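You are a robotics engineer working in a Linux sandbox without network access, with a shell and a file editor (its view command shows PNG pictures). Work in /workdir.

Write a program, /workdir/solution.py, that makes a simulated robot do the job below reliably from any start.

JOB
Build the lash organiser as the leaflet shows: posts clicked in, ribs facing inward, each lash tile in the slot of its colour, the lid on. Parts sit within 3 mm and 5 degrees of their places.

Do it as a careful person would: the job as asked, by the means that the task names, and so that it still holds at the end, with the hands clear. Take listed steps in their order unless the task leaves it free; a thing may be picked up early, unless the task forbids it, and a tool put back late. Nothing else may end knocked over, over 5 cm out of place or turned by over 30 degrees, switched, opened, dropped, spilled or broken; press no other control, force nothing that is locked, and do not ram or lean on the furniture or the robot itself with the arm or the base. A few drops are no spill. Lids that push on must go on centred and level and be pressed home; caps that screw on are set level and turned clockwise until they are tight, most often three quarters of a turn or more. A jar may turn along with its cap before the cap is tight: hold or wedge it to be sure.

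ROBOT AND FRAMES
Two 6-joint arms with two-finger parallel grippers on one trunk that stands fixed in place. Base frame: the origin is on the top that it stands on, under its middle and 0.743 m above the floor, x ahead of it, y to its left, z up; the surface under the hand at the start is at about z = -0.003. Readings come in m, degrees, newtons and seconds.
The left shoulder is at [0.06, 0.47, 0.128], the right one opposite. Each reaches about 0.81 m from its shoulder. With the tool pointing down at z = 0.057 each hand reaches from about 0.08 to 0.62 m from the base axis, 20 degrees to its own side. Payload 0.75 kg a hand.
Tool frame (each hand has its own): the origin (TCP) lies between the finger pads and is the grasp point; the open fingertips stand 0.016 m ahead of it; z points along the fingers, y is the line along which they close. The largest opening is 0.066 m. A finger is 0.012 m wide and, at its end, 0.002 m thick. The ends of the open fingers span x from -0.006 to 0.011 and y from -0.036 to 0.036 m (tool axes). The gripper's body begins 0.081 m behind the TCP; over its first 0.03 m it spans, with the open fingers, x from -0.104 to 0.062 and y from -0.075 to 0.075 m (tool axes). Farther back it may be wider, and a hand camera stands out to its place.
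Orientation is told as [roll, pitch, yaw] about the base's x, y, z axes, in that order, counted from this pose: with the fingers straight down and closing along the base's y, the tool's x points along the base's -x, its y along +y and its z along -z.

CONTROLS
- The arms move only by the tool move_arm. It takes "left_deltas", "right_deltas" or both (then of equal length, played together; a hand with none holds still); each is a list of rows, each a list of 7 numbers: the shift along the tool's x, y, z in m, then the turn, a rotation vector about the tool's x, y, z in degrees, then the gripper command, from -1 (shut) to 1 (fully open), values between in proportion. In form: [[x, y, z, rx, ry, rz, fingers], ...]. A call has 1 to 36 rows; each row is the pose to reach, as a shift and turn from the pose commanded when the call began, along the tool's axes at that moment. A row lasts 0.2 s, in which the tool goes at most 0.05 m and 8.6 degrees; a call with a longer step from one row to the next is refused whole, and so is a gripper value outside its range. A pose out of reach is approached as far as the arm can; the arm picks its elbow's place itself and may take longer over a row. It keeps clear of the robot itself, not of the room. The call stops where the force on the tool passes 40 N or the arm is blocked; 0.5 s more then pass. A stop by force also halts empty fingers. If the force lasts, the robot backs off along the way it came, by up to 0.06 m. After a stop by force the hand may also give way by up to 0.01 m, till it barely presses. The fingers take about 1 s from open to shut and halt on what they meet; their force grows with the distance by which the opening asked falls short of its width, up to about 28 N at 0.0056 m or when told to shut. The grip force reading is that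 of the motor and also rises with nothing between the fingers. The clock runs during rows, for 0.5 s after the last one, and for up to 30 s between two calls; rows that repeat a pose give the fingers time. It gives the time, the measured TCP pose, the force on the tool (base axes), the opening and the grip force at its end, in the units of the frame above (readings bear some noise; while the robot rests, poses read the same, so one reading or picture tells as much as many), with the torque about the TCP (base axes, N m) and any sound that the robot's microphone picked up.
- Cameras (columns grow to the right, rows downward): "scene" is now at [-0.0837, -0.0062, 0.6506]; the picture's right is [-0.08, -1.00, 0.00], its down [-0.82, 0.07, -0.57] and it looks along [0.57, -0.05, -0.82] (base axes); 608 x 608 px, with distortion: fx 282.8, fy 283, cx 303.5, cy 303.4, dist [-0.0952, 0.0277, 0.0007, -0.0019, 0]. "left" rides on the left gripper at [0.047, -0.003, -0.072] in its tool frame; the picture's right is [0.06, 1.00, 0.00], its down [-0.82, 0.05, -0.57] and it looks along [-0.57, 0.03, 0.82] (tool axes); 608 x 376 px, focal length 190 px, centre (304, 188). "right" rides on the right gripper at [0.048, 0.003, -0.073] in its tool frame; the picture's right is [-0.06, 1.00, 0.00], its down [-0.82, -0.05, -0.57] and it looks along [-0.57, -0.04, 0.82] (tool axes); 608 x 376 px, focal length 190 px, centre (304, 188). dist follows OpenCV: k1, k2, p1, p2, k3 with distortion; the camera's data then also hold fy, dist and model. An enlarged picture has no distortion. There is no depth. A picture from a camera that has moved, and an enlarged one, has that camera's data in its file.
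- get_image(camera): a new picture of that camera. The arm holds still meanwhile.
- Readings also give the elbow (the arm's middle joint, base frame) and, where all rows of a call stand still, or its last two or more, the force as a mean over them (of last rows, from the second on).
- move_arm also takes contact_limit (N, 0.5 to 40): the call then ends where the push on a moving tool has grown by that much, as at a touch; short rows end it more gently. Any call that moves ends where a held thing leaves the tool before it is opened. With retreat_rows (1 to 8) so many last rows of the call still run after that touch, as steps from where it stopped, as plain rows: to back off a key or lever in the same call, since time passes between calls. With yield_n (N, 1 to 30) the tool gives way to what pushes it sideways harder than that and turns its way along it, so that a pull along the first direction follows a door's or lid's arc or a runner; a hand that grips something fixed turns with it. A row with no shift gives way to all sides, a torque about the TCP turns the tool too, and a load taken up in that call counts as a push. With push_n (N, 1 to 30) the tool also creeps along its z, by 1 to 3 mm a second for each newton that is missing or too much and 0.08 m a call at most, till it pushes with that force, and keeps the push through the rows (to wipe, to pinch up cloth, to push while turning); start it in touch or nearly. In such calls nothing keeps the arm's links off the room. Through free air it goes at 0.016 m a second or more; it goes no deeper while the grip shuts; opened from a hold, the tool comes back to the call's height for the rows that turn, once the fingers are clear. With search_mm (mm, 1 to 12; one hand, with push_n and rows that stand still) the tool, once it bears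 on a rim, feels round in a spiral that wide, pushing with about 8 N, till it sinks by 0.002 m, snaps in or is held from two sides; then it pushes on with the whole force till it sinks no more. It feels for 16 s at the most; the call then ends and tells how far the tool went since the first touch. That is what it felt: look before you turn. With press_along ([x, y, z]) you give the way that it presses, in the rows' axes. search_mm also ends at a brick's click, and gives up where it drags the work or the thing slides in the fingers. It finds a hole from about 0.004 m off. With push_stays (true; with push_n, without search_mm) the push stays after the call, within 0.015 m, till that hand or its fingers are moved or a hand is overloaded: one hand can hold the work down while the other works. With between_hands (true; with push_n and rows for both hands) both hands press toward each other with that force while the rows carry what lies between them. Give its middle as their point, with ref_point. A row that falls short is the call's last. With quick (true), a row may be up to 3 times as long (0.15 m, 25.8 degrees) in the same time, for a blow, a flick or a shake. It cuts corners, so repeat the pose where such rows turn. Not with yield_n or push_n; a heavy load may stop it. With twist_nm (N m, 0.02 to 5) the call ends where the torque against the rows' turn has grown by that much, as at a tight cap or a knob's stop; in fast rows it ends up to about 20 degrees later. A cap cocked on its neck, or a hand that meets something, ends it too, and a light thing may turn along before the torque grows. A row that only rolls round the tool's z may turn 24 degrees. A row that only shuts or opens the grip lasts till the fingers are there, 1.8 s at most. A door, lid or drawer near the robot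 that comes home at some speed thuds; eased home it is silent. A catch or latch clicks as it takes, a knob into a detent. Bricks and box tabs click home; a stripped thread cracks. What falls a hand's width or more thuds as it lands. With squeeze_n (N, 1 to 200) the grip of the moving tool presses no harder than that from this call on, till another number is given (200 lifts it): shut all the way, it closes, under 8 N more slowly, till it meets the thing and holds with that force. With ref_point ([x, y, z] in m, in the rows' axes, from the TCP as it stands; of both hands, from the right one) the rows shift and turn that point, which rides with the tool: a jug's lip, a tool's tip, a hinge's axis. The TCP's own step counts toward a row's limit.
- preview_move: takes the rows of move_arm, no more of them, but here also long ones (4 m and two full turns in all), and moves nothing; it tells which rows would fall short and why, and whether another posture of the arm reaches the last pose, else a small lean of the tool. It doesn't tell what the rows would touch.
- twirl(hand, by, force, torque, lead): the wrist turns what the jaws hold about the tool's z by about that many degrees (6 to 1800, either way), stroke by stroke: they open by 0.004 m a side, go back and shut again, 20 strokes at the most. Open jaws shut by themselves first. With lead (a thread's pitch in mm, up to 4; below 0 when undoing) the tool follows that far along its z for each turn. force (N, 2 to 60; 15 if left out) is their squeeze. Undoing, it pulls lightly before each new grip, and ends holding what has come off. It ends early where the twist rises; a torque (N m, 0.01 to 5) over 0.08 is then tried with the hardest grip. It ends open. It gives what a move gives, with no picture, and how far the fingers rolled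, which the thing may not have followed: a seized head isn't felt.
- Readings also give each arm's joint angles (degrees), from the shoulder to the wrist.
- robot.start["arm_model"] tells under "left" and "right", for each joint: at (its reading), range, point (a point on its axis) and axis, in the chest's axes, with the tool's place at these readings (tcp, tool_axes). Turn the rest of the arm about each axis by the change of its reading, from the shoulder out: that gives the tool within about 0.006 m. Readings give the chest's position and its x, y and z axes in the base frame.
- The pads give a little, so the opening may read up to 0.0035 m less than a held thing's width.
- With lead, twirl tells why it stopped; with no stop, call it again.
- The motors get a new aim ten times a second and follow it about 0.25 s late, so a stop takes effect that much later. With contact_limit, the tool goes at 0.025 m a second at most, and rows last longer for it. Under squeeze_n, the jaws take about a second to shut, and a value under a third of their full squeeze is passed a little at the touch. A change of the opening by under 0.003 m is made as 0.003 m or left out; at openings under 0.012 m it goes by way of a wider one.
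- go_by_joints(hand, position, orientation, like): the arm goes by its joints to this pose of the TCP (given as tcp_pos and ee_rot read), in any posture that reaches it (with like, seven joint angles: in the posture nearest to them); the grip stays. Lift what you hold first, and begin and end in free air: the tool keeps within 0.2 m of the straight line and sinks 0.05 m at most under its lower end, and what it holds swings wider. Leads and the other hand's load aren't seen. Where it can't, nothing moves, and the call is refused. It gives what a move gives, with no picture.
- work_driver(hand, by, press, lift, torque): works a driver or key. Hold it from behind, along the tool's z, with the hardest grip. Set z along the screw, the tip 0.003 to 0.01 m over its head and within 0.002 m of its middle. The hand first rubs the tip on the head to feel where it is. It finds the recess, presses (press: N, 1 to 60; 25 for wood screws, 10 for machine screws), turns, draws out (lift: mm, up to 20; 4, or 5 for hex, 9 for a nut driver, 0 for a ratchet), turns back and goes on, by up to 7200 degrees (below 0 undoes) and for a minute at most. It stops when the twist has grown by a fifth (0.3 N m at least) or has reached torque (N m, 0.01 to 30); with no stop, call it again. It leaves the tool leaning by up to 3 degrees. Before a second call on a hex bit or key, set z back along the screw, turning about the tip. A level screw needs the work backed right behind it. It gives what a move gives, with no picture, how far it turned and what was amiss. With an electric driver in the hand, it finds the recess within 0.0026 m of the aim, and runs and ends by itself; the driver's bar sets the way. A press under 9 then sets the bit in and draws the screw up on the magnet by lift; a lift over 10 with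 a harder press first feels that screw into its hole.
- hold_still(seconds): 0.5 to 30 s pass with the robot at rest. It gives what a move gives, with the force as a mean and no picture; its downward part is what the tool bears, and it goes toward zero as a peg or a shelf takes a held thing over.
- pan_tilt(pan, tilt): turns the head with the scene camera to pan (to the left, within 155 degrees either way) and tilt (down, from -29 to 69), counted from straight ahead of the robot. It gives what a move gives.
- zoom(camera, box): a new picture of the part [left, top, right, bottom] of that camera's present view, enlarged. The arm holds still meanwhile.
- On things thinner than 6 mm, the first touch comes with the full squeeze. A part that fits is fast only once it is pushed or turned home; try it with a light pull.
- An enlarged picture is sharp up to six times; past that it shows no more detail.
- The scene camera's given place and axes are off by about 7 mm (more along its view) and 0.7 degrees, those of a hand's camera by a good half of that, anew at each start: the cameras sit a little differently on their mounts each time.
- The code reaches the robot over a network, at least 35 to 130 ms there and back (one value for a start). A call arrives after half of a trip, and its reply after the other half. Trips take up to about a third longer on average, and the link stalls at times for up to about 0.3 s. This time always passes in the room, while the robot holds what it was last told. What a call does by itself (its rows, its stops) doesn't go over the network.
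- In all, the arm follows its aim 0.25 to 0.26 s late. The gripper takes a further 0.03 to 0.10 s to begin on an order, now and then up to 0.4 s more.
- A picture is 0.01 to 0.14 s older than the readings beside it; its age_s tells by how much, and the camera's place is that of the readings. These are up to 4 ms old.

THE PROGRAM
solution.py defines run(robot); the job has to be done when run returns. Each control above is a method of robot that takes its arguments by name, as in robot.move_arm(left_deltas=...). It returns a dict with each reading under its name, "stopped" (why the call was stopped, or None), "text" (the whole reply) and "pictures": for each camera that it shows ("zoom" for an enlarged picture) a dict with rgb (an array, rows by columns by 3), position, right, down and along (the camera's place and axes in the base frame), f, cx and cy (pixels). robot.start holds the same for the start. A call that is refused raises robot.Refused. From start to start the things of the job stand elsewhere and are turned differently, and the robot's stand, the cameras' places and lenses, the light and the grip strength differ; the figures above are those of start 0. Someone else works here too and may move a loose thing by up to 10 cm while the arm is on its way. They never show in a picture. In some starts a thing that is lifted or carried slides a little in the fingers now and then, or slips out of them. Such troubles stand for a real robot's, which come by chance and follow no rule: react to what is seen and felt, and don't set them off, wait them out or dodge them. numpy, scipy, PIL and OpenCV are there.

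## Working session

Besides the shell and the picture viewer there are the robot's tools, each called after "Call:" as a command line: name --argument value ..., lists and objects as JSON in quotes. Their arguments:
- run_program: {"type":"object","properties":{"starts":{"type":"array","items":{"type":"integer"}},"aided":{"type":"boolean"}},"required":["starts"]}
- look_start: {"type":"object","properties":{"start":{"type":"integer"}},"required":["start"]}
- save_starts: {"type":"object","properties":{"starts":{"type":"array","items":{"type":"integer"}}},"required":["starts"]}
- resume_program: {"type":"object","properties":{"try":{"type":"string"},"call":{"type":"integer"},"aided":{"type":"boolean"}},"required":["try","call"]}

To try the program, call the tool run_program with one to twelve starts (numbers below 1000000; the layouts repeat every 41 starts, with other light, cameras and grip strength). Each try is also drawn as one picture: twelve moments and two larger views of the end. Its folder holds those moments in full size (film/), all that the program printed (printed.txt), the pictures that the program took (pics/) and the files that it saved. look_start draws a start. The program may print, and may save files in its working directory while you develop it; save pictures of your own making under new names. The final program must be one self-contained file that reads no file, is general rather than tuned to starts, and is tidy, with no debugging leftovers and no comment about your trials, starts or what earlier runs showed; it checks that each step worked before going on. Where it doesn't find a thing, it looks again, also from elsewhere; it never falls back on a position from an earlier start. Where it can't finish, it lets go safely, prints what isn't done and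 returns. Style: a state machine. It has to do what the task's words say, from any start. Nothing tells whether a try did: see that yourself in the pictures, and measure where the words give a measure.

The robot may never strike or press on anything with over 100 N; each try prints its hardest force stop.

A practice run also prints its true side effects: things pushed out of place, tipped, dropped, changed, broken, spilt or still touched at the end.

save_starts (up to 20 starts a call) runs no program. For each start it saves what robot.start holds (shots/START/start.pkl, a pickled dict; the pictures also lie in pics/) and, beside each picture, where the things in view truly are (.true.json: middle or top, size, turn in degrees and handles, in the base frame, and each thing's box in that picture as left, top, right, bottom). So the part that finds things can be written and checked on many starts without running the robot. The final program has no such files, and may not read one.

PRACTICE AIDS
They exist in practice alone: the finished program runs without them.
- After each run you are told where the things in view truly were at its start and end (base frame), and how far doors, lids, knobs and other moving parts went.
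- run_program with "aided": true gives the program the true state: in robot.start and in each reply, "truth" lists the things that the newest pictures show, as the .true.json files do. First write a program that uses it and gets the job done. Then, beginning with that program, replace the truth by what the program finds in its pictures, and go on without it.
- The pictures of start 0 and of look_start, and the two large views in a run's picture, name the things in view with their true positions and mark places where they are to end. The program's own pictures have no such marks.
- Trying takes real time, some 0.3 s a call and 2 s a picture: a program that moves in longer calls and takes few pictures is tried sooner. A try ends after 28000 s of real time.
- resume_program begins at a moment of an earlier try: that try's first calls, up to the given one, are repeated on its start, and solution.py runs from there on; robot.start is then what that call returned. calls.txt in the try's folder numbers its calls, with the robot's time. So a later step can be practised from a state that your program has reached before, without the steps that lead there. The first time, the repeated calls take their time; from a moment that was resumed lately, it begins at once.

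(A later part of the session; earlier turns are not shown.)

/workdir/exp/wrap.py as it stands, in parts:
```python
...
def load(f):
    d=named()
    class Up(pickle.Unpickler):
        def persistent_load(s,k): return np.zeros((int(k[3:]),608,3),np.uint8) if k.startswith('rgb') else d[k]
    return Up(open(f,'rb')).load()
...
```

Call:
run_program --starts '[95,123,124,125,126,127,128,129,130,131,132,134]' --aided true

```text
start 95: the program ran to its end; ended at 1679 s after 990 calls; force stops 0; side effects: none; picture: runs/021_start95/film.png
truly, at the start (base frame, m): organiser foot middle [0.319, -0.106, 0.009], turned 24.0 degrees; ribbed side panel middle [0.326, -0.394, 0.023], turned -95.0 degrees; end panel middle [0.235, -0.444, 0.023], turned -95.0 degrees; ribbed side panel middle [0.282, -0.39, 0.023], turned -95.0 degrees; end panel middle [0.245, -0.329, 0.023], turned -95.0 degrees; white lash tile middle [0.443, 0.179, 0.034], turned -5.0 degrees; yellow lash tile middle [0.436, 0.108, 0.034], turned -5.0 degrees; orange lash tile middle [0.449, 0.251, 0.034], turned -5.0 degrees; red lash tile middle [0.434, 0.084, 0.034], turned -5.0 degrees; pink lash tile middle [0.445, 0.203, 0.034], turned -5.0 degrees; purple lash tile middle [0.451, 0.275, 0.034], turned -5.0 degrees; blue lash tile middle [0.438, 0.131, 0.034], turned -5.0 degrees; teal lash tile middle [0.447, 0.227, 0.034], turned -5.0 degrees; green lash tile middle [0.44, 0.155, 0.034], turned -5.0 degrees; organiser lid middle [0.416, -0.402, 0.02], turned -95.0 degrees; corner post middle [0.294, 0.243, 0.011], turned 14.0 degrees
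truly, at the end (base frame, m): organiser foot middle [0.319, -0.105, 0.009], turned 24.0 degrees; ribbed side panel middle [0.336, -0.145, 0.033], turned 24.0 degrees; end panel middle [0.224, -0.144, 0.033], turned -66.0 degrees; ribbed side panel middle [0.296, -0.057, 0.033], turned -156.0 degrees; end panel middle [0.409, -0.06, 0.033], turned -65.0 degrees; white lash tile middle [0.244, -0.134, 0.044], turned -66.0 degrees; yellow lash tile middle [0.261, -0.125, 0.044], turned -66.0 degrees; orange lash tile middle [0.28, -0.117, 0.044], turned 114.0 degrees; red lash tile middle [0.298, -0.11, 0.044], turned -66.0 degrees; pink lash tile middle [0.316, -0.102, 0.044], turned -66.0 degrees; purple lash tile middle [0.335, -0.094, 0.044], turned -66.0 degrees; blue lash tile middle [0.352, -0.084, 0.044], turned -66.0 degrees; teal lash tile middle [0.371, -0.076, 0.044], turned -66.0 degrees; green lash tile middle [0.389, -0.067, 0.044], turned -66.0 degrees; organiser lid middle [0.317, -0.101, 0.089], turned -155.0 degrees; corner post middle [0.203, -0.098, 0.047], turned 24.0 degrees
carry: the side panel has slipped out
carry: the side panel has slipped out
carry: the end panel has slipped out
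carry: the orange tile has slipped out
carry: the pink tile has slipped out
carry: the blue tile has slipped out
carry: the right arm was stopped on its way
The organiser is built.
seated 18 calls 990 real 2506

start 123: the program ran to its end; ended at 1776 s after 1045 calls; force stops 0; side effects: none; picture: runs/021_start123/film.png
truly, at the start (base frame, m): organiser foot middle [0.358, -0.02, 0.006], turned -12.0 degrees; ribbed side panel middle [0.366, -0.345, 0.02], turned -87.0 degrees; end panel middle [0.283, -0.408, 0.02], turned -87.0 degrees; ribbed side panel middle [0.322, -0.347, 0.02], turned -87.0 degrees; end panel middle [0.277, -0.292, 0.02], turned -87.0 degrees; white lash tile middle [0.399, 0.238, 0.031], turned 3.0 degrees; yellow lash tile middle [0.404, 0.166, 0.031], turned 3.0 degrees; orange lash tile middle [0.395, 0.31, 0.031], turned 3.0 degrees; red lash tile middle [0.405, 0.142, 0.031], turned 3.0 degrees; pink lash tile middle [0.398, 0.262, 0.031], turned 3.0 degrees; purple lash tile middle [0.394, 0.334, 0.031], turned 3.0 degrees; blue lash tile middle [0.402, 0.19, 0.031], turned 3.0 degrees; teal lash tile middle [0.397, 0.286, 0.031], turned 3.0 degrees; green lash tile middle [0.401, 0.214, 0.031], turned 3.0 degrees; organiser lid middle [0.456, -0.339, 0.017], turned -87.0 degrees; corner post middle [0.127, 0.304, 0.002], turned 44.0 degrees
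truly, at the end (base frame, m): organiser foot middle [0.275, -0.014, 0.006], turned 20.0 degrees; ribbed side panel middle [0.291, -0.054, 0.03], turned 21.0 degrees; end panel middle [0.369, 0.026, 0.03], turned 111.0 degrees; ribbed side panel middle [0.256, 0.036, 0.03], turned -160.0 degrees; end panel middle [0.178, -0.045, 0.03], turned -69.0 degrees; white lash tile middle [0.198, -0.036, 0.041], turned 111.0 degrees; yellow lash tile middle [0.217, -0.03, 0.041], turned 111.0 degrees; orange lash tile middle [0.236, -0.023, 0.041], turned -69.0 degrees; red lash tile middle [0.256, -0.017, 0.041], turned -69.0 degrees; pink lash tile middle [0.273, -0.009, 0.041], turned 111.0 degrees; purple lash tile middle [0.292, -0.003, 0.041], turned -69.0 degrees; blue lash tile middle [0.311, 0.005, 0.041], turned 110.0 degrees; teal lash tile middle [0.331, 0.011, 0.041], turned 111.0 degrees; green lash tile middle [0.348, 0.019, 0.041], turned 110.0 degrees; organiser lid middle [0.273, -0.009, 0.086], turned 21.0 degrees; corner post middle [0.387, -0.02, 0.043], turned -159.0 degrees
carry: the side panel has slipped out
carry: the side panel has slipped out
carry: the end panel has slipped out
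carry: the white tile has slipped out
carry: the pink tile has slipped out
carry: the teal tile has slipped out
carry: the lid has slipped out
carry: the lid has slipped out
The organiser is built.
seated 18 calls 1045 real 2683

start 124: the program ran to its end; ended at 1641 s after 998 calls; force stops 0; side effects: none; picture: runs/021_start124/film.png
truly, at the start (base frame, m): organiser foot middle [0.305, -0.01, 0.004], turned 117.0 degrees; ribbed side panel middle [0.333, -0.322, 0.018], turned -87.0 degrees; end panel middle [0.25, -0.384, 0.018], turned -87.0 degrees; ribbed side panel middle [0.289, -0.324, 0.018], turned -87.0 degrees; end panel middle [0.245, -0.268, 0.018], turned -87.0 degrees; white lash tile middle [0.396, 0.279, 0.029], turned 1.0 degrees; yellow lash tile middle [0.396, 0.207, 0.029], turned 1.0 degrees; orange lash tile middle [0.395, 0.351, 0.029], turned 1.0 degrees; red lash tile middle [0.397, 0.183, 0.029], turned 1.0 degrees; pink lash tile middle [0.395, 0.303, 0.029], turned 1.0 degrees; purple lash tile middle [0.394, 0.375, 0.029], turned 1.0 degrees; blue lash tile middle [0.396, 0.231, 0.029], turned 1.0 degrees; teal lash tile middle [0.395, 0.327, 0.029], turned 1.0 degrees; green lash tile middle [0.396, 0.255, 0.029], turned 1.0 degrees; organiser lid middle [0.423, -0.318, 0.015], turned -87.0 degrees; corner post middle [0.197, 0.233, 0.0], turned -97.0 degrees
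truly, at the end (base frame, m): organiser foot middle [0.277, -0.03, 0.004], turned 175.0 degrees; ribbed side panel middle [0.271, -0.082, 0.028], turned -5.0 degrees; end panel middle [0.175, -0.026, 0.028], turned 85.0 degrees; ribbed side panel middle [0.281, 0.013, 0.028], turned 175.0 degrees; end panel middle [0.378, -0.045, 0.028], turned -95.0 degrees; white lash tile middle [0.356, -0.043, 0.039], turned 84.0 degrees; yellow lash tile middle [0.336, -0.041, 0.039], turned -95.0 degrees; orange lash tile middle [0.315, -0.039, 0.039], turned 84.0 degrees; red lash tile middle [0.296, -0.036, 0.039], turned 85.0 degrees; pink lash tile middle [0.276, -0.033, 0.039], turned -96.0 degrees; purple lash tile middle [0.256, -0.032, 0.039], turned -96.0 degrees; blue lash tile middle [0.236, -0.03, 0.039], turned -96.0 degrees; teal lash tile middle [0.216, -0.029, 0.039], turned -96.0 degrees; green lash tile middle [0.196, -0.026, 0.039], turned -96.0 degrees; organiser lid middle [0.276, -0.034, 0.084], turned -6.0 degrees; corner post middle [0.17, -0.075, 0.041], turned -95.0 degrees
carry: the side panel has slipped out
carry: the side panel has slipped out
carry: the end panel has slipped out
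carry: the white tile has slipped out
carry: the yellow tile has slipped out
carry: the orange tile has slipped out
The organiser is built.
seated 18 calls 998 real 2495

start 125: the program ran to its end; ended at 1534 s after 971 calls; force stops 0; side effects: none; picture: runs/021_start125/film.png
truly, at the start (base frame, m): organiser foot middle [0.307, 0.017, 0.006], turned -98.0 degrees; ribbed side panel middle [0.339, -0.309, 0.02], turned -88.0 degrees; end panel middle [0.255, -0.369, 0.02], turned -88.0 degrees; ribbed side panel middle [0.295, -0.31, 0.02], turned -88.0 degrees; end panel middle [0.251, -0.254, 0.02], turned -88.0 degrees; white lash tile middle [0.377, 0.314, 0.031], turned 3.0 degrees; yellow lash tile middle [0.38, 0.242, 0.031], turned 3.0 degrees; orange lash tile middle [0.374, 0.386, 0.031], turned 3.0 degrees; red lash tile middle [0.381, 0.218, 0.031], turned 3.0 degrees; pink lash tile middle [0.376, 0.338, 0.031], turned 3.0 degrees; purple lash tile middle [0.373, 0.41, 0.031], turned 3.0 degrees; blue lash tile middle [0.379, 0.266, 0.031], turned 3.0 degrees; teal lash tile middle [0.375, 0.362, 0.031], turned 3.0 degrees; green lash tile middle [0.378, 0.29, 0.031], turned 3.0 degrees; organiser lid middle [0.429, -0.305, 0.017], turned -88.0 degrees; corner post middle [0.217, 0.368, 0.008], turned -20.0 degrees
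truly, at the end (base frame, m): organiser foot middle [0.248, -0.027, 0.006], turned -154.0 degrees; ribbed side panel middle [0.271, -0.075, 0.03], turned 26.0 degrees; end panel middle [0.159, -0.076, 0.03], turned -64.0 degrees; ribbed side panel middle [0.229, 0.012, 0.03], turned -154.0 degrees; end panel middle [0.341, 0.013, 0.03], turned 116.0 degrees; white lash tile middle [0.321, 0.005, 0.041], turned -64.0 degrees; yellow lash tile middle [0.303, -0.005, 0.041], turned -64.0 degrees; orange lash tile middle [0.286, -0.014, 0.041], turned -64.0 degrees; red lash tile middle [0.266, -0.022, 0.041], turned 116.0 degrees; pink lash tile middle [0.25, -0.031, 0.041], turned 116.0 degrees; purple lash tile middle [0.231, -0.04, 0.041], turned -64.0 degrees; blue lash tile middle [0.213, -0.049, 0.041], turned -64.0 degrees; teal lash tile middle [0.381, 0.363, 0.036], turned 2.0 degrees; green lash tile middle [0.378, 0.29, 0.031], turned 3.0 degrees; organiser lid middle [0.429, -0.305, 0.017], turned -88.0 degrees; corner post middle [0.32, 0.058, 0.044], turned 116.0 degrees
drag: the foot is not where it was
carry: the side panel has slipped out
carry: the side panel has slipped out
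carry: the end panel has slipped out
carry: the white tile has slipped out
carry: the pink tile has slipped out
carry: the teal tile has slipped out
survey: the foot is not in sight
survey: the foot is not in sight
survey: the foot is not in sight
survey: the foot is not in sight
survey: the foot is not in sight
survey: the foot is not in sight
survey: the foot is not in sight
Not put in: teal tile, green tile, lid
seated 15 calls 971 real 2357

start 126: the program ran to its end; ended at 2005 s after 1239 calls; force stops 2, the hardest at 46 N; side effects: none; picture: runs/021_start126/film.png
truly, at the start (base frame, m): organiser foot middle [0.275, -0.064, 0.011], turned -27.0 degrees; ribbed side panel middle [0.351, -0.354, 0.025], turned -87.0 degrees; end panel middle [0.268, -0.417, 0.025], turned -87.0 degrees; ribbed side panel middle [0.307, -0.356, 0.025], turned -87.0 degrees; end panel middle [0.261, -0.301, 0.025], turned -87.0 degrees; white lash tile middle [0.352, 0.245, 0.036], turned 7.0 degrees; yellow lash tile middle [0.36, 0.173, 0.036], turned 7.0 degrees; orange lash tile middle [0.343, 0.316, 0.036], turned 7.0 degrees; red lash tile middle [0.363, 0.15, 0.036], turned 7.0 degrees; pink lash tile middle [0.349, 0.269, 0.036], turned 7.0 degrees; purple lash tile middle [0.341, 0.34, 0.036], turned 7.0 degrees; blue lash tile middle [0.357, 0.197, 0.036], turned 7.0 degrees; teal lash tile middle [0.346, 0.293, 0.036], turned 7.0 degrees; green lash tile middle [0.355, 0.221, 0.036], turned 7.0 degrees; organiser lid middle [0.44, -0.348, 0.022], turned -87.0 degrees; corner post middle [0.082, 0.127, 0.007], turned -68.0 degrees
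truly, at the end (base frame, m): organiser foot middle [0.237, -0.052, 0.011], turned -7.0 degrees; ribbed side panel middle [0.232, -0.095, 0.035], turned -7.0 degrees; end panel middle [0.137, -0.035, 0.035], turned -97.0 degrees; ribbed side panel middle [0.243, 0.001, 0.035], turned 173.0 degrees; end panel middle [0.339, -0.059, 0.035], turned 83.0 degrees; white lash tile middle [0.159, -0.036, 0.046], turned -97.0 degrees; yellow lash tile middle [0.178, -0.04, 0.046], turned 83.0 degrees; orange lash tile middle [0.198, -0.043, 0.046], turned -97.0 degrees; red lash tile middle [0.218, -0.044, 0.046], turned -97.0 degrees; pink lash tile middle [0.238, -0.048, 0.046], turned -97.0 degrees; purple lash tile middle [0.258, -0.051, 0.046], turned -97.0 degrees; blue lash tile middle [0.277, -0.052, 0.046], turned 83.0 degrees; teal lash tile middle [0.297, -0.056, 0.046], turned 83.0 degrees; green lash tile middle [0.318, -0.057, 0.046], turned 83.0 degrees; organiser lid middle [0.238, -0.048, 0.091], turned 173.0 degrees; corner post middle [0.345, -0.01, 0.049], turned 83.0 degrees
carry: the side panel has slipped out
carry: the side panel has slipped out
carry: the end panel has slipped out
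carry: the white tile has slipped out
carry: the red tile has slipped out
carry: the pink tile has slipped out
choose: no pink tile is in sight
choose: no pink tile is in sight
pick: the left hand does not settle
pick: the left hand does not settle
The organiser is built.
seated 18 calls 1239 real 3062

start 127: the program ran to its end; ended at 1781 s after 1094 calls; force stops 0; side effects: none; picture: runs/021_start127/film.png
truly, at the start (base frame, m): organiser foot middle [0.374, -0.02, 0.012], turned 95.0 degrees; ribbed side panel middle [0.333, -0.35, 0.026], turned -88.0 degrees; end panel middle [0.248, -0.411, 0.026], turned -88.0 degrees; ribbed side panel middle [0.289, -0.351, 0.026], turned -88.0 degrees; end panel middle [0.245, -0.295, 0.026], turned -88.0 degrees; white lash tile middle [0.383, 0.272, 0.037], turned 2.0 degrees; yellow lash tile middle [0.385, 0.2, 0.037], turned 2.0 degrees; orange lash tile middle [0.38, 0.344, 0.037], turned 2.0 degrees; red lash tile middle [0.386, 0.176, 0.037], turned 2.0 degrees; pink lash tile middle [0.382, 0.296, 0.037], turned 2.0 degrees; purple lash tile middle [0.379, 0.368, 0.037], turned 2.0 degrees; blue lash tile middle [0.384, 0.224, 0.037], turned 2.0 degrees; teal lash tile middle [0.381, 0.32, 0.037], turned 2.0 degrees; green lash tile middle [0.383, 0.248, 0.037], turned 2.0 degrees; organiser lid middle [0.423, -0.348, 0.023], turned -88.0 degrees; corner post middle [0.223, 0.223, 0.014], turned -28.0 degrees
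truly, at the end (base frame, m): organiser foot middle [0.252, -0.043, 0.012], turned 31.0 degrees; ribbed side panel middle [0.275, -0.079, 0.036], turned 31.0 degrees; end panel middle [0.162, -0.089, 0.036], turned -59.0 degrees; ribbed side panel middle [0.226, 0.003, 0.036], turned -149.0 degrees; end panel middle [0.338, 0.014, 0.036], turned 121.0 degrees; white lash tile middle [0.181, -0.079, 0.047], turned 121.0 degrees; yellow lash tile middle [0.199, -0.069, 0.047], turned 121.0 degrees; orange lash tile middle [0.215, -0.058, 0.047], turned -60.0 degrees; red lash tile middle [0.232, -0.047, 0.047], turned 120.0 degrees; pink lash tile middle [0.249, -0.037, 0.047], turned -60.0 degrees; purple lash tile middle [0.267, -0.027, 0.047], turned -60.0 degrees; blue lash tile middle [0.284, -0.017, 0.047], turned -60.0 degrees; teal lash tile middle [0.301, -0.007, 0.047], turned -59.0 degrees; green lash tile middle [0.32, 0.003, 0.047], turned 121.0 degrees; organiser lid middle [0.25, -0.039, 0.092], turned 30.0 degrees; corner post middle [0.312, 0.056, 0.05], turned 120.0 degrees
pick: the left hand does not settle
carry: the side panel has slipped out
carry: the side panel has slipped out
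carry: the end panel has slipped out
carry: the white tile has slipped out
carry: the blue tile has slipped out
choose: there is no way to take the blue tile
choose: there is no way to take the blue tile
choose: there is no way to take the blue tile
choose: there is no way to take the blue tile
carry: the green tile has slipped out
The organiser is built.
seated 18 calls 1094 real 2780

start 128: the program crashed; ended at 0 s after 0 calls; force stops 0; side effects: none; picture: runs/021_start128/film.png
truly, at the start (base frame, m): organiser foot middle [0.366, -0.079, 0.753], turned 17.0 degrees; ribbed side panel middle [0.358, -0.369, 0.767], turned -95.0 degrees; end panel middle [0.267, -0.418, 0.767], turned -95.0 degrees; ribbed side panel middle [0.314, -0.365, 0.767], turned -95.0 degrees; end panel middle [0.278, -0.303, 0.767], turned -95.0 degrees; white lash tile middle [0.444, 0.226, 0.778], turned -2.0 degrees; yellow lash tile middle [0.442, 0.154, 0.778], turned -2.0 degrees; orange lash tile middle [0.446, 0.298, 0.778], turned -2.0 degrees; red lash tile middle [0.442, 0.13, 0.778], turned -2.0 degrees; pink lash tile middle [0.445, 0.25, 0.778], turned -2.0 degrees; purple lash tile middle [0.447, 0.322, 0.778], turned -2.0 degrees; blue lash tile middle [0.443, 0.178, 0.778], turned -2.0 degrees; teal lash tile middle [0.446, 0.274, 0.778], turned -2.0 degrees; green lash tile middle [0.444, 0.202, 0.778], turned -2.0 degrees; organiser lid middle [0.448, -0.377, 0.764], turned -95.0 degrees; corner post middle [0.138, 0.124, 0.749], turned -74.0 degrees
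truly, at the end (base frame, m): organiser foot middle [0.366, -0.079, 0.753], turned 17.0 degrees; ribbed side panel middle [0.358, -0.369, 0.767], turned -95.0 degrees; end panel middle [0.267, -0.418, 0.767], turned -95.0 degrees; ribbed side panel middle [0.314, -0.365, 0.767], turned -95.0 degrees; end panel middle [0.278, -0.303, 0.767], turned -95.0 degrees; white lash tile middle [0.444, 0.226, 0.778], turned -2.0 degrees; yellow lash tile middle [0.442, 0.154, 0.778], turned -2.0 degrees; orange lash tile middle [0.446, 0.298, 0.778], turned -2.0 degrees; red lash tile middle [0.442, 0.13, 0.778], turned -2.0 degrees; pink lash tile middle [0.445, 0.25, 0.778], turned -2.0 degrees; purple lash tile middle [0.447, 0.322, 0.778], turned -2.0 degrees; blue lash tile middle [0.443, 0.178, 0.778], turned -2.0 degrees; teal lash tile middle [0.446, 0.274, 0.778], turned -2.0 degrees; green lash tile middle [0.444, 0.202, 0.778], turned -2.0 degrees; organiser lid middle [0.448, -0.377, 0.764], turned -95.0 degrees; corner post middle [0.138, 0.124, 0.749], turned -74.0 degrees
els[view.inside(pixels)][None])[0]
              ~~~~~~~~~~~^^^^^^^^^^^^^^^^^^^^^^^^^^^^^^^^^^^
  File "solution.py", line 372, in sample
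    return cv2.remap(self.colour if image is None else image, np.float32(pixels), None,
           ~~~~~~~~~^^^^^^^^^^^^^^^^^^^^^^^^^^^^^^^^^^^^^^^^^^^^^^^^^^^^^^^^^^^^^^^^^^^
                     cv2.INTER_LINEAR, borderMode=cv2.BORDER_REPLICATE)
                     ^^^^^^^^^^^^^^^^^^^^^^^^^^^^^^^^^^^^^^^^^^^^^^^^^^
cv2.error: OpenCV(4.12.0) /io/opencv/modules/imgproc/src/imgwarp.cpp:1703: error: (-215:Assertion failed) !_map1.empty() in function 'remap'


Traceback (most recent call last):
  File "solution.py", line 2055, in run
    b=DEV['job'].bench; print('seated',sum(x.part is not None for x in b.seats),'calls',DEV['n'],'real %.0f'%(time.time()-DEV['t0']))
      ~~~^^^^^^^
KeyError: 'job'

start 129: the program ran to its end; ended at 1675 s after 1011 calls; force stops 0; side effects: none; picture: runs/021_start129/film.png
truly, at the start (base frame, m): organiser foot middle [0.276, -0.064, 0.004], turned 166.0 degrees; ribbed side panel middle [0.302, -0.353, 0.018], turned -91.0 degrees; end panel middle [0.215, -0.409, 0.018], turned -91.0 degrees; ribbed side panel middle [0.258, -0.352, 0.018], turned -91.0 degrees; end panel middle [0.217, -0.293, 0.018], turned -91.0 degrees; white lash tile middle [0.368, 0.237, 0.029], turned -1.0 degrees; yellow lash tile middle [0.367, 0.165, 0.029], turned -1.0 degrees; orange lash tile middle [0.368, 0.309, 0.029], turned -1.0 degrees; red lash tile middle [0.367, 0.141, 0.029], turned -1.0 degrees; pink lash tile middle [0.368, 0.261, 0.029], turned -1.0 degrees; purple lash tile middle [0.369, 0.333, 0.029], turned -1.0 degrees; blue lash tile middle [0.367, 0.189, 0.029], turned -1.0 degrees; teal lash tile middle [0.368, 0.285, 0.029], turned -1.0 degrees; green lash tile middle [0.367, 0.213, 0.029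], turned -1.0 degrees; organiser lid middle [0.392, -0.354, 0.015], turned -91.0 degrees; corner post middle [0.153, 0.125, 0.0], turned 72.0 degrees
truly, at the end (base frame, m): organiser foot middle [0.29, -0.036, 0.004], turned -176.0 degrees; ribbed side panel middle [0.293, -0.088, 0.028], turned 4.0 degrees; end panel middle [0.188, -0.046, 0.028], turned 94.0 degrees; ribbed side panel middle [0.288, 0.008, 0.028], turned -176.0 degrees; end panel middle [0.392, -0.034, 0.028], turned 94.0 degrees; white lash tile middle [0.371, -0.035, 0.039], turned -86.0 degrees; yellow lash tile middle [0.351, -0.037, 0.039], turned 94.0 degrees; orange lash tile middle [0.331, -0.037, 0.039], turned -86.0 degrees; red lash tile middle [0.311, -0.039, 0.039], turned 94.0 degrees; pink lash tile middle [0.291, -0.04, 0.039], turned 94.0 degrees; purple lash tile middle [0.271, -0.041, 0.039], turned -86.0 degrees; blue lash tile middle [0.251, -0.042, 0.039], turned 94.0 degrees; teal lash tile middle [0.231, -0.043, 0.039], turned 94.0 degrees; green lash tile middle [0.211, -0.047, 0.039], turned 93.0 degrees; organiser lid middle [0.29, -0.04, 0.085], turned 3.0 degrees; corner post middle [0.192, -0.097, 0.042], turned 4.0 degrees
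carry: the side panel has slipped out
carry: the side panel has slipped out
carry: the end panel has slipped out
carry: the white tile has slipped out
carry: the pink tile has slipped out
carry: the teal tile has slipped out
The organiser is built.
seated 18 calls 1011 real 2536

start 130: the program ran to its end; ended at 1736 s after 1034 calls; force stops 0; side effects: none; picture: runs/021_start130/film.png
truly, at the start (base frame, m): organiser foot middle [0.278, -0.049, 0.01], turned 73.0 degrees; ribbed side panel middle [0.294, -0.328, 0.024], turned -96.0 degrees; end panel middle [0.203, -0.378, 0.024], turned -96.0 degrees; ribbed side panel middle [0.251, -0.324, 0.024], turned -96.0 degrees; end panel middle [0.214, -0.262, 0.024], turned -96.0 degrees; white lash tile middle [0.418, 0.242, 0.035], turned -6.0 degrees; yellow lash tile middle [0.411, 0.171, 0.035], turned -6.0 degrees; orange lash tile middle [0.425, 0.314, 0.035], turned -6.0 degrees; red lash tile middle [0.408, 0.147, 0.035], turned -6.0 degrees; pink lash tile middle [0.42, 0.266, 0.035], turned -6.0 degrees; purple lash tile middle [0.427, 0.338, 0.035], turned -6.0 degrees; blue lash tile middle [0.413, 0.194, 0.035], turned -6.0 degrees; teal lash tile middle [0.422, 0.29, 0.035], turned -6.0 degrees; green lash tile middle [0.415, 0.218, 0.035], turned -6.0 degrees; organiser lid middle [0.384, -0.337, 0.021], turned -96.0 degrees; corner post middle [0.108, 0.273, 0.006], turned 155.0 degrees
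truly, at the end (base frame, m): organiser foot middle [0.245, -0.044, 0.01], turned 26.0 degrees; ribbed side panel middle [0.264, -0.083, 0.034], turned 26.0 degrees; end panel middle [0.152, -0.084, 0.034], turned -64.0 degrees; ribbed side panel middle [0.221, 0.003, 0.034], turned -154.0 degrees; end panel middle [0.335, 0.005, 0.034], turned -64.0 degrees; white lash tile middle [0.171, -0.074, 0.045], turned 116.0 degrees; yellow lash tile middle [0.188, -0.065, 0.045], turned -64.0 degrees; orange lash tile middle [0.207, -0.057, 0.045], turned -64.0 degrees; red lash tile middle [0.225, -0.047, 0.045], turned -64.0 degrees; pink lash tile middle [0.243, -0.04, 0.045], turned -64.0 degrees; purple lash tile middle [0.26, -0.03, 0.045], turned -64.0 degrees; blue lash tile middle [0.278, -0.021, 0.045], turned 116.0 degrees; teal lash tile middle [0.296, -0.012, 0.045], turned -64.0 degrees; green lash tile middle [0.314, -0.005, 0.045], turned 116.0 degrees; organiser lid middle [0.243, -0.04, 0.091], turned 26.0 degrees; corner post middle [0.313, 0.05, 0.048], turned -154.0 degrees
carry: the side panel has slipped out
carry: the side panel has slipped out
carry: the end panel has slipped out
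carry: the white tile has slipped out
carry: the blue tile has slipped out
carry: the green tile has slipped out
The organiser is built.
seated 18 calls 1034 real 2630

start 131: the program ran to its end; ended at 1845 s after 1113 calls; force stops 0; side effects: none; picture: runs/021_start131/film.png
truly, at the start (base frame, m): organiser foot middle [0.346, -0.084, 0.005], turned -54.0 degrees; ribbed side panel middle [0.332, -0.381, 0.019], turned -92.0 degrees; end panel middle [0.244, -0.436, 0.019], turned -92.0 degrees; ribbed side panel middle [0.288, -0.38, 0.019], turned -92.0 degrees; end panel middle [0.248, -0.32, 0.019], turned -92.0 degrees; white lash tile middle [0.418, 0.196, 0.03], turned -2.0 degrees; yellow lash tile middle [0.416, 0.124, 0.03], turned -2.0 degrees; orange lash tile middle [0.421, 0.268, 0.03], turned -2.0 degrees; red lash tile middle [0.415, 0.1, 0.03], turned -2.0 degrees; pink lash tile middle [0.419, 0.22, 0.03], turned -2.0 degrees; purple lash tile middle [0.422, 0.292, 0.03], turned -2.0 degrees; blue lash tile middle [0.417, 0.148, 0.03], turned -2.0 degrees; teal lash tile middle [0.42, 0.244, 0.03], turned -2.0 degrees; green lash tile middle [0.418, 0.172, 0.03], turned -2.0 degrees; organiser lid middle [0.422, -0.384, 0.016], turned -92.0 degrees; corner post middle [0.136, 0.104, 0.001], turned 106.0 degrees
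truly, at the end (base frame, m): organiser foot middle [0.264, -0.054, 0.005], turned -3.0 degrees; ribbed side panel middle [0.267, -0.001, 0.029], turned 177.0 degrees; end panel middle [0.366, -0.055, 0.029], turned 87.0 degrees; ribbed side panel middle [0.262, -0.097, 0.029], turned -3.0 degrees; end panel middle [0.162, -0.043, 0.029], turned 86.0 degrees; white lash tile middle [0.185, -0.043, 0.04], turned -93.0 degrees; yellow lash tile middle [0.205, -0.045, 0.04], turned -93.0 degrees; orange lash tile middle [0.225, -0.046, 0.04], turned -93.0 degrees; red lash tile middle [0.245, -0.047, 0.04], turned -93.0 degrees; pink lash tile middle [0.265, -0.048, 0.04], turned -93.0 degrees; purple lash tile middle [0.285, -0.05, 0.04], turned 87.0 degrees; blue lash tile middle [0.304, -0.051, 0.04], turned -93.0 degrees; teal lash tile middle [0.324, -0.053, 0.04], turned -93.0 degrees; green lash tile middle [0.345, -0.053, 0.04], turned 87.0 degrees; organiser lid middle [0.264, -0.05, 0.085], turned 177.0 degrees; corner post middle [0.363, -0.105, 0.043], turned 86.0 degrees
carry: the side panel has slipped out
carry: the side panel has slipped out
carry: the end panel has slipped out
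carry: the purple tile has slipped out
carry: the teal tile has slipped out
carry: the green tile has slipped out
The organiser is built.
seated 18 calls 1113 real 2766

start 132: the program ran to its end; ended at 1685 s after 981 calls; force stops 0; side effects: none; picture: runs/021_start132/film.png
truly, at the start (base frame, m): organiser foot middle [0.329, -0.031, 0.008], turned 26.0 degrees; ribbed side panel middle [0.336, -0.342, 0.022], turned -92.0 degrees; end panel middle [0.248, -0.397, 0.022], turned -92.0 degrees; ribbed side panel middle [0.292, -0.34, 0.022], turned -92.0 degrees; end panel middle [0.252, -0.281, 0.022], turned -92.0 degrees; white lash tile middle [0.426, 0.235, 0.033], turned -2.0 degrees; yellow lash tile middle [0.423, 0.163, 0.033], turned -2.0 degrees; orange lash tile middle [0.429, 0.307, 0.033], turned -2.0 degrees; red lash tile middle [0.422, 0.139, 0.033], turned -2.0 degrees; pink lash tile middle [0.427, 0.259, 0.033], turned -2.0 degrees; purple lash tile middle [0.43, 0.331, 0.033], turned -2.0 degrees; blue lash tile middle [0.424, 0.187, 0.033], turned -2.0 degrees; teal lash tile middle [0.428, 0.283, 0.033], turned -2.0 degrees; green lash tile middle [0.425, 0.211, 0.033], turned -2.0 degrees; organiser lid middle [0.426, -0.346, 0.019], turned -92.0 degrees; corner post middle [0.19, 0.206, 0.004], turned -178.0 degrees
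truly, at the end (base frame, m): organiser foot middle [0.291, -0.03, 0.008], turned 6.0 degrees; ribbed side panel middle [0.295, -0.072, 0.032], turned 6.0 degrees; end panel middle [0.189, -0.035, 0.032], turned -84.0 degrees; ribbed side panel middle [0.285, 0.023, 0.032], turned -174.0 degrees; end panel middle [0.392, -0.014, 0.032], turned 96.0 degrees; white lash tile middle [0.211, -0.032, 0.043], turned 96.0 degrees; yellow lash tile middle [0.231, -0.03, 0.043], turned -84.0 degrees; orange lash tile middle [0.251, -0.027, 0.043], turned -84.0 degrees; red lash tile middle [0.271, -0.025, 0.043], turned -84.0 degrees; pink lash tile middle [0.29, -0.024, 0.043], turned 96.0 degrees; purple lash tile middle [0.31, -0.021, 0.043], turned -84.0 degrees; blue lash tile middle [0.33, -0.02, 0.043], turned 96.0 degrees; teal lash tile middle [0.35, -0.017, 0.043], turned -84.0 degrees; green lash tile middle [0.369, -0.016, 0.043], turned -84.0 degrees; organiser lid middle [0.29, -0.025, 0.088], turned 6.0 degrees; corner post middle [0.195, -0.085, 0.046], turned -174.0 degrees
carry: the side panel has slipped out
carry: the side panel has slipped out
carry: the end panel has slipped out
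carry: the white tile has slipped out
carry: the pink tile has slipped out
carry: the blue tile has slipped out
The organiser is built.
seated 18 calls 981 real 2541

start 134: the program ran to its end; ended at 1484 s after 961 calls; force stops 0; side effects: none; picture: runs/021_start134/film.png
truly, at the start (base frame, m): organiser foot middle [0.347, -0.038, 0.004], turned -74.0 degrees; ribbed side panel middle [0.352, -0.331, 0.018], turned -89.0 degrees; end panel middle [0.266, -0.39, 0.018], turned -89.0 degrees; ribbed side panel middle [0.308, -0.332, 0.018], turned -89.0 degrees; end panel middle [0.264, -0.274, 0.018], turned -89.0 degrees; white lash tile middle [0.38, 0.255, 0.029], turned 4.0 degrees; yellow lash tile middle [0.385, 0.183, 0.029], turned 4.0 degrees; orange lash tile middle [0.375, 0.327, 0.029], turned 4.0 degrees; red lash tile middle [0.387, 0.159, 0.029], turned 4.0 degrees; pink lash tile middle [0.378, 0.279, 0.029], turned 4.0 degrees; purple lash tile middle [0.373, 0.351, 0.029], turned 4.0 degrees; blue lash tile middle [0.384, 0.207, 0.029], turned 4.0 degrees; teal lash tile middle [0.377, 0.303, 0.029], turned 4.0 degrees; green lash tile middle [0.382, 0.231, 0.029], turned 4.0 degrees; organiser lid middle [0.441, -0.33, 0.015], turned -89.0 degrees; corner post middle [0.182, 0.38, 0.0], turned 15.0 degrees
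truly, at the end (base frame, m): organiser foot middle [0.252, -0.047, 0.004], turned -146.0 degrees; ribbed side panel middle [0.281, -0.092, 0.028], turned 34.0 degrees; end panel middle [0.339, 0.007, 0.028], turned 124.0 degrees; ribbed side panel middle [0.227, -0.011, 0.028], turned -146.0 degrees; end panel middle [0.169, -0.108, 0.028], turned 124.0 degrees; white lash tile middle [0.32, -0.006, 0.039], turned 124.0 degrees; yellow lash tile middle [0.304, -0.018, 0.039], turned 124.0 degrees; orange lash tile middle [0.287, -0.03, 0.039], turned -56.0 degrees; red lash tile middle [0.27, -0.04, 0.039], turned -56.0 degrees; pink lash tile middle [0.254, -0.052, 0.039], turned -56.0 degrees; purple lash tile middle [0.237, -0.062, 0.039], turned -56.0 degrees; blue lash tile middle [0.384, 0.207, 0.029], turned 4.0 degrees; teal lash tile middle [0.377, 0.303, 0.029], turned 4.0 degrees; green lash tile middle [0.382, 0.231, 0.029], turned 4.0 degrees; organiser lid middle [0.441, -0.33, 0.015], turned -89.0 degrees; corner post middle [0.311, 0.047, 0.042], turned 124.0 degrees
drag: the foot is not where it was
carry: the side panel has slipped out
carry: the side panel has slipped out
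carry: the end panel has slipped out
carry: the white tile has slipped out
carry: the red tile has slipped out
carry: the blue tile has slipped out
survey: the foot is not in sight
survey: the foot is not in sight
survey: the foot is not in sight
survey: the foot is not in sight
survey: the foot is not in sight
survey: the foot is not in sight
survey: the foot is not in sight
Not put in: blue tile, teal tile, green tile, lid
seated 14 calls 961 real 2251
```

```bash
cd /workdir && ./sm 021 | sed -E "s/\[[0-9]+\]\('the [a-z ]+ has slipped out'\) //g"; python3 - <<'E'
import pickle,numpy as np
for r in ('021_start128','019_start87'):
    s=pickle.load(open(f'runs/{r}/start.pkl','rb'))
    print(r); print(s['text'][:900] if r.endswith('128') else {k:s[k] for k in s if 'chest' in k or 'tcp' in k})
    print({k:(np.round(v['position'],3),np.round(v['along'],2)) for k,v in s['pictures'].items()})
    print(s['arm_model']['left']['tcp'], [j['point'] for j in s['arm_model']['left']['joints']][:2] if 'joints' in s['arm_model']['left'] else s['arm_model']['left'].keys())
E
```

```text
021_start123: [32]D [50](left hand): the held thing left the tool [167]H [216](right hand): the held thing left the tool [216]DROP side panel [239]found [288]DROP side panel [308]found [318]H [336]H [402]DROP end panel [422]found [476]H [531]DROP white tile [549]found [702]DROP pink tile [721]found [840]DROP teal tile [860]found [948](right hand): the held thing left the tool [970]found [981](right hand): the held thing left the tool [1002]found [1043]finish 
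021_start124: [32]D [50]D [146]H [197]H [242]DROP side panel [261]found [309]DROP side panel [329]found [340]H [359]H [415]DROP end panel [435]found [523]DROP white tile [542]found [589]DROP yellow tile [607]found [654]DROP orange tile [673]found [995]finish 
021_start125: [32]D [35]('the foot is not where it was') [41]D [62]D [124]H [179]H [234]H [285]DROP side panel [304]found [352]DROP side panel [371]found [423]DROP end panel [443]found [531]DROP white tile [549]- [556]found [726]DROP pink tile [744]found [867]DROP teal tile [887]('the foot is not in sight') [901]('the foot is not in sight') [915]('the foot is not in sight') [929]('the foot is not in sight') [943]('the foot is not in sight') [957]('the foot is not in sight') [971]('the foot is not in sight') [971]finish 
021_start126: [32]D [123]H [174]H [230]DROP side panel [249]found [304]DROP side panel [324]found [415]DROP end panel [434]found [481]DROP white tile [499]found [626]DROP red tile [645]found [694]DROP pink tile [712]- [720]- [728]- [736]- [744]- [752]- [760]- [768]- [776]- [776]('no pink tile is in sight') [790]- [798]- [806]- [814]- [822]- [830]- [838]- [846]- [854]- [854]('no pink tile is in sight') [868]found [879]set_down [899]found [904](left hand): the force on the tool passed its limit at 46 N (the readings are from after the stop) [904]('the left hand does not settle') [923]found [933]set_down [951]found [957](left hand): the force on the tool passed its limit at 43 N (the readings are from after the stop) [957]('the left hand does not settle') [976]found [986]H [1237]finish 
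021_start127: [32]D [103]H [181]FLIP [217]('the left hand does not settle') [235]found [248]H [302]DROP side panel [321]found [347]B [383]DROP side panel [403]found [493]DROP end panel [513]found [560]DROP white tile [578]found [843]DROP blue tile [862]found [862]('there is no way to take the blue tile') [869]('there is no way to take the blue tile') [874]('there is no way to take the blue tile') [879]('there is no way to take the blue tile') [975]DROP green tile [994]found [1008]H [1091]finish 
021_start128: [0]Traceback (most recent call last): 
021_start129: [32]D [126]H [178]H [229]DROP side panel [248]found [298]DROP side panel [318]found [329]H [348]H [453]DROP end panel [472]found [482]H [542]DROP white tile [560]found [725]DROP pink tile [743]found [877]DROP teal tile [896]found [1008]finish 
021_start130: [32]D [53]D [83]H [136]H [259]DROP side panel [278]found [331]DROP side panel [351]found [362]H [381]H [439]DROP end panel [459]found [548]DROP white tile [567]found [827]DROP blue tile [847]found [933]DROP green tile [952]found [1031]finish 
021_start131: [32]D [56]D [214]DROP side panel [233]found [286]DROP side panel [306]found [316]set_down [334]found [344]H [362]H [418]DROP end panel [437]found [447]H [466]H [527]H [796]DROP purple tile [814]found [909]DROP teal tile [927]found [945]H [1001]DROP green tile [1021]found [1111]finish 
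021_start132: [32]D [155]H [207]DROP side panel [226]found [275]DROP side panel [295]found [306]H [325]H [419]DROP end panel [439]found [450]H [508]DROP white tile [526]found [687]DROP pink tile [706]found [793]DROP blue tile [811]found [978]finish 
021_start134: [32]D [49]D [52]('the foot is not where it was') [58]D [77]D [141]H [193]H [247]H [298]DROP side panel [317]found [364]DROP side panel [384]found [433]DROP end panel [453]found [545]DROP white tile [564]found [686]DROP red tile [705]found [856]DROP blue tile [877]('the foot is not in sight') [891]('the foot is not in sight') [905]('the foot is not in sight') [919]('the foot is not in sight') [933]('the foot is not in sight') [947]('the foot is not in sight') [961]('the foot is not in sight') [961]finish 
021_start95: [174]DROP side panel [193]found [242]DROP side panel [261]found [272]H [291]H [349]DROP end panel [369]found [540]DROP orange tile [558]found [644]DROP pink tile [662]found [730]B [770]DROP blue tile [790]found [928](right hand): the held thing left the tool [950]found [987]finish 
021_start128
time: 0.0
left_tcp_pos: [0.2241, 0.427, 0.1285]
left_ee_rot: [0.6, -21.1, -1.1]
left_force: [-0.3, 0.6, -0.7]
left_torque: [0.0, -0.01, -0.04]
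left_opening: 0.0659
left_grip_force: 0.1
left_joint angles: [0.4, -53.0, 0.0, 150.9, -0.4, 61.1, -0.5]
left_elbow: [-0.1451, 0.4288, 0.3561]
right_tcp_pos: [0.2241, -0.5132, 0.1287]
right_ee_rot: [-0.5, -21.3, 0.8]
right_force: [-0.4, -1.0, 0.4]
right_torque: [0.02, 0.02, 0.01]
right_opening: 0.0659
right_grip_force: 0.2
right_joint angles: [0.1, -53.0, 0.0, 150.9, -0.3, 60.8, -0.5]
right_elbow: [-0.1452, -0.513, 0.3561]
chest position: [-0.0011, -0.0428, 0.1279]
chest axes: [[1.0, -0.0006, -0.0001], [0.0006, 1.0, 0.0002], [0.0001, -0.0002, 1.0]]
head pan, tilt: [2.8, -7.9]
{'scene': (array([-0.068, -0.038,  0.755]), array([0.99, 0.05, 0.14])), 'right': (array([ 0.154, -0.512,  0.179]), array([ 0.83, -0.03, -0.55])), 'left': (array([0.153, 0.426, 0.181]), array([ 0.83,  0.03, -0.56]))}
[0.2251, 0.47, 0.0004] dict_keys(['at', 'range', 'point', 'axis', 'slides', 'tcp', 'tool_axes'])
019_start87
{'left_tcp_pos': [0.3192, 0.153, 0.2798], 'right_tcp_pos': [0.3303, -0.1203, 0.2415], 'chest position': [0.0001, 0.0002, 0.128], 'chest axes': [[1.0, 0.0004, 0.0], [-0.0004, 1.0, 0.0], [0.0, 0.0, 1.0]]}
{'scene': (array([-0.092, -0.006,  0.642]), array([ 0.47, -0.04, -0.88])), 'right': (array([ 0.284, -0.118,  0.315]), array([ 0.56, -0.04, -0.82])), 'left': (array([0.272, 0.15 , 0.355]), array([ 0.57,  0.05, -0.82]))}
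[0.3193, 0.153, 0.1517] dict_keys(['at', 'range', 'point', 'axis', 'slides', 'tcp', 'tool_axes'])
```

View /workdir/runs/021_start128/film.png

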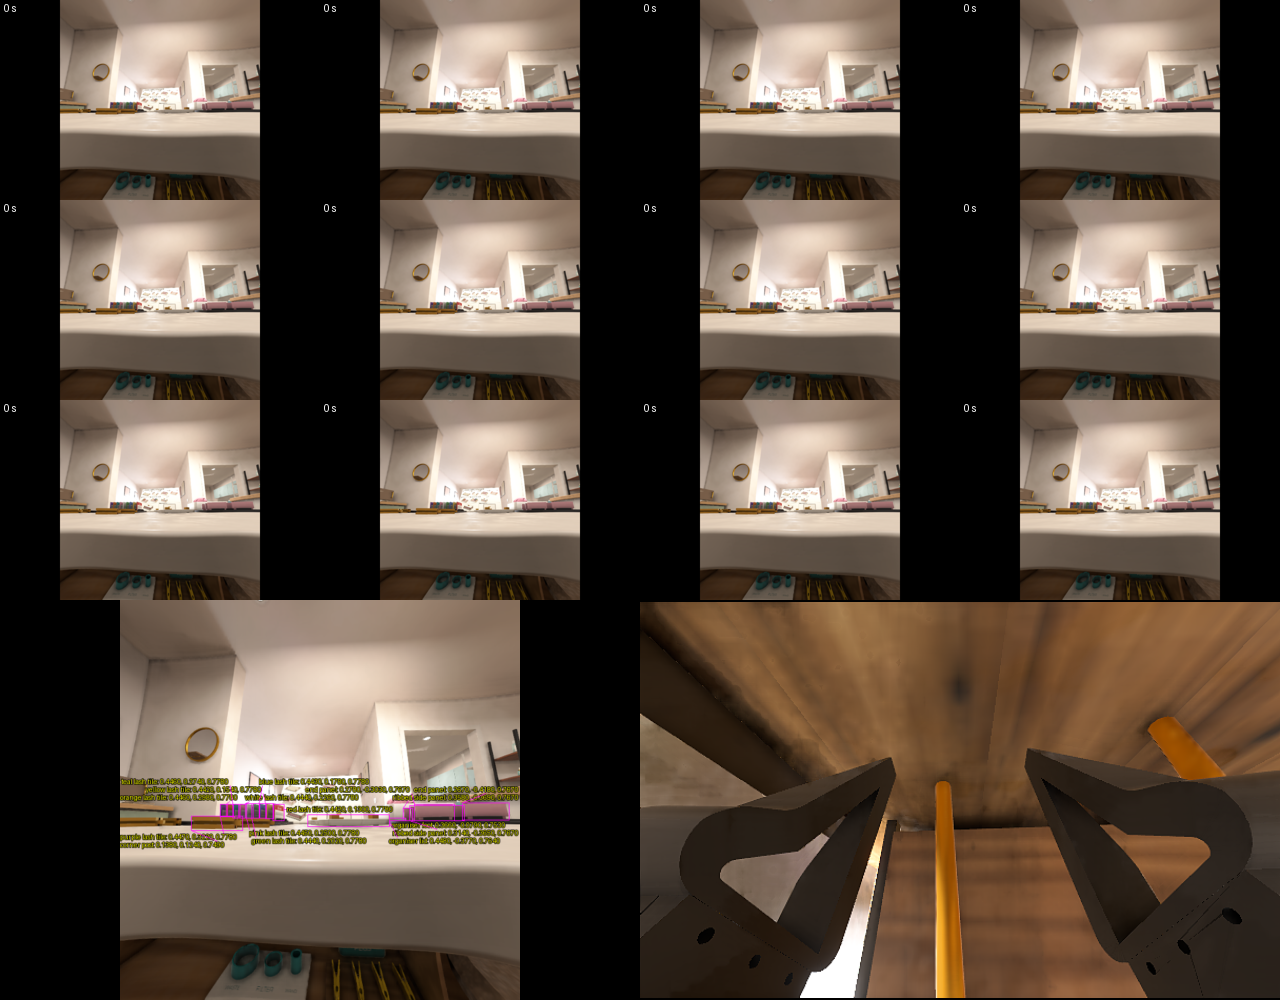

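Call:
save_starts --starts '[164,165,166,167,168,169,170,171,172,173,174,175,176,177,178,179,180,181,182,183]'

```text
shots/164: start.pkl, pics/000_scene.true.json, pics/000_right.true.json, pics/000_left.true.json
shots/165: start.pkl, pics/000_scene.true.json, pics/000_right.true.json, pics/000_left.true.json
shots/166: start.pkl, pics/000_scene.true.json, pics/000_right.true.json, pics/000_left.true.json
shots/167: start.pkl, pics/000_scene.true.json, pics/000_right.true.json, pics/000_left.true.json
shots/168: start.pkl, pics/000_scene.true.json, pics/000_right.true.json, pics/000_left.true.json
shots/169: start.pkl, pics/000_scene.true.json, pics/000_right.true.json, pics/000_left.true.json
shots/170: start.pkl, pics/000_scene.true.json, pics/000_right.true.json, pics/000_left.true.json
shots/171: start.pkl, pics/000_scene.true.json, pics/000_right.true.json, pics/000_left.true.json
shots/172: start.pkl, pics/000_scene.true.json, pics/000_right.true.json, pics/000_left.true.json
shots/173: start.pkl, pics/000_scene.true.json, pics/000_right.true.json, pics/000_left.true.json
shots/174: start.pkl, pics/000_scene.true.json, pics/000_right.true.json, pics/000_left.true.json
shots/175: start.pkl, pics/000_scene.true.json, pics/000_right.true.json, pics/000_left.true.json
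shots/176: start.pkl, pics/000_scene.true.json, pics/000_right.true.json, pics/000_left.true.json
shots/177: start.pkl, pics/000_scene.true.json, pics/000_right.true.json, pics/000_left.true.json
shots/178: start.pkl, pics/000_scene.true.json, pics/000_right.true.json, pics/000_left.true.json
shots/179: start.pkl, pics/000_scene.true.json, pics/000_right.true.json, pics/000_left.true.json
shots/180: start.pkl, pics/000_scene.true.json, pics/000_right.true.json, pics/000_left.true.json
shots/181: start.pkl, pics/000_scene.true.json, pics/000_right.true.json, pics/000_left.true.json
shots/182: start.pkl, pics/000_scene.true.json, pics/000_right.true.json, pics/000_left.true.json
shots/183: start.pkl, pics/000_scene.true.json, pics/000_right.true.json, pics/000_left.true.json
```

```bash
cd /workdir && ./lg 021_start125 32 42 | grep -v '^.*dip' | head -14; ./lg 021_start134 46 58 | head -16; ./lg 021_start127 205 218; ./lg 021_start126 694 990 'fit|dip|poise|survey|search|recover|choose|seen|False' | head -50
```

```text
[32] search 
[32] choose done 0 foot [307.2 11.8 7.1] -98.4 t=94 cpu=8
[32] drag 
[35] fit no sup 0.3 sur 1.4 n 347 foot:0.0/169 panel tray:0.2/56
[35] SETBACK Setback('the foot is not where it was')
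[35] recover 
[36] survey 
[38] fit ok sup 0.8 sur 3.9 n 1132 foot:0.0/85
[39] fit ok sup 0.7 sur 1.2 n 792 foot:0.0/78
[41] fit ok sup 0.8 sur 2.6 n 589 foot:0.9/498 panel tray:0.2/91
[41] search 
[41] choose done 0 foot [254.7 -39.0 7.4] -98.1 t=122 cpu=10
[41] drag 
[49] fit ok sup 0.9 sur 1.8 n 416 foot:0.9/388
[49] choose done 0 foot [365.3 -27.2 5.3] -85.5 t=134 cpu=10
[49] drag 
[52] fit no sup 0.3 sur 1.0 n 293 foot:0.0/161
[52] SETBACK Setback('the foot is not where it was')
[52] recover 
[53] survey 
[55] fit ok sup 0.7 sur 3.0 n 931 foot:0.0/58
[56] fit ok sup 0.7 sur 1.5 n 695 foot:0.0/86
[58] fit ok sup 0.6 sur 2.7 n 678 foot:0.9/424 panel tray:0.0/217
[58] search 
[58] choose done 0 foot [316.6 -64.5 5.7] -92.8 t=157 cpu=11
[58] drag 
[217] SETBACK Setback('the left hand does not settle')
[217] recover 
[218] survey 
[694] INJECT drop pink tile [350.5 281.5 166.4]
[695] SOUND heard: thud
[697] carry 
[697] SETBACK Setback('the pink tile has slipped out')
[776] SETBACK Setback('no pink tile is in sight')
[854] SETBACK Setback('no pink tile is in sight')
[868] HUNT pink tile True [0.3 0.2] [351.3 278.8 36.1] up [-0. 0.7 0.6] {'([0.3, 0.2, 0.0], 7.0, 53)'}
[868] pick green tile at [355.7 232.4 3.2] axis [0. -0. 1.] left pads [0. 0. 50.] tilt -20 open 10 q [-32. 21. 96. -13. 80. 145.]
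[878] grip 3.9 [0.0 0.5 -1.1]
[879] carry 
[879] set_down 
[899] HUNT green tile True [0.0 0.1] [71.1 178.7 29.8] up [0. -0.0 1. ] {'([0.0, 0.1, 0.0], 89.0, 0)'}
[899] pick pink tile at [354.6 254.2 16.1] axis [-0.1 0.7 0.6] left pads [33. 3. 32.] tilt 45 open 66 q [-69. 18. 125. 56. 73. 85.]
[904] STOPPED stopped in row 9 (left hand): the force on the tool passed its limit at 46 N (the readings are from after the stop); the commanded pose is now the measured 
[904] SETBACK Setback('the left hand does not settle')
[923] HUNT pink tile True [0.3 0.2] [351.4 279.4 36.3] up [0. 0.8 0.6] {'([0.3, 0.2, 0.0], 7.0, 53)'}
[923] pick teal tile at [346.7 303.4 3.3] axis [-0.0 0.1 0.9] left pads [0. 0. 61.] tilt 0 open 17 q [-26. 0. 120. -6. 56. -30.]
[932] grip 3.9 [-1.3 -0.9 -0.2]
[933] carry 
[933] set_down 
[951] HUNT teal tile True [0.4 0.3] [470.1 381.2 28.9 ] up [0. 0.0 1. ] {'([0.4, 0.3, 0.0], -91.0, 0)'}
[951] pick pink tile at [354.6 254.5 17.1] axis [-0.1 0.7 0.6 ] left pads [33. 3. 32.] tilt 45 open 66 q [-68. 17. 126. 56. 72. 84.]
[957] STOPPED stopped in row 11 (left hand): the force on the tool passed its limit at 43 N (the readings are from after the stop); the commanded pose is now the measured
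[957] SETBACK Setback('the left hand does not settle')
[976] HUNT pink tile True [0.3 0.2] [350.8 284.6 21.1 ] up [-0. -1. -0.] {'([0.3, 0.2, 0.0], 7.0, 90)'}
[976] pick pink tile at [354.9 252.9 21.2 ] axis [-0.1 0.9 -0. ] left pads [-33. -3. 32.] tilt 0 open 66 q [-36. 5. 123. -0. 52. -43.]
[985] grip 62.7 [0.2 -0.1 0.1 ]
[986] carry 
[986] hand_over 
```

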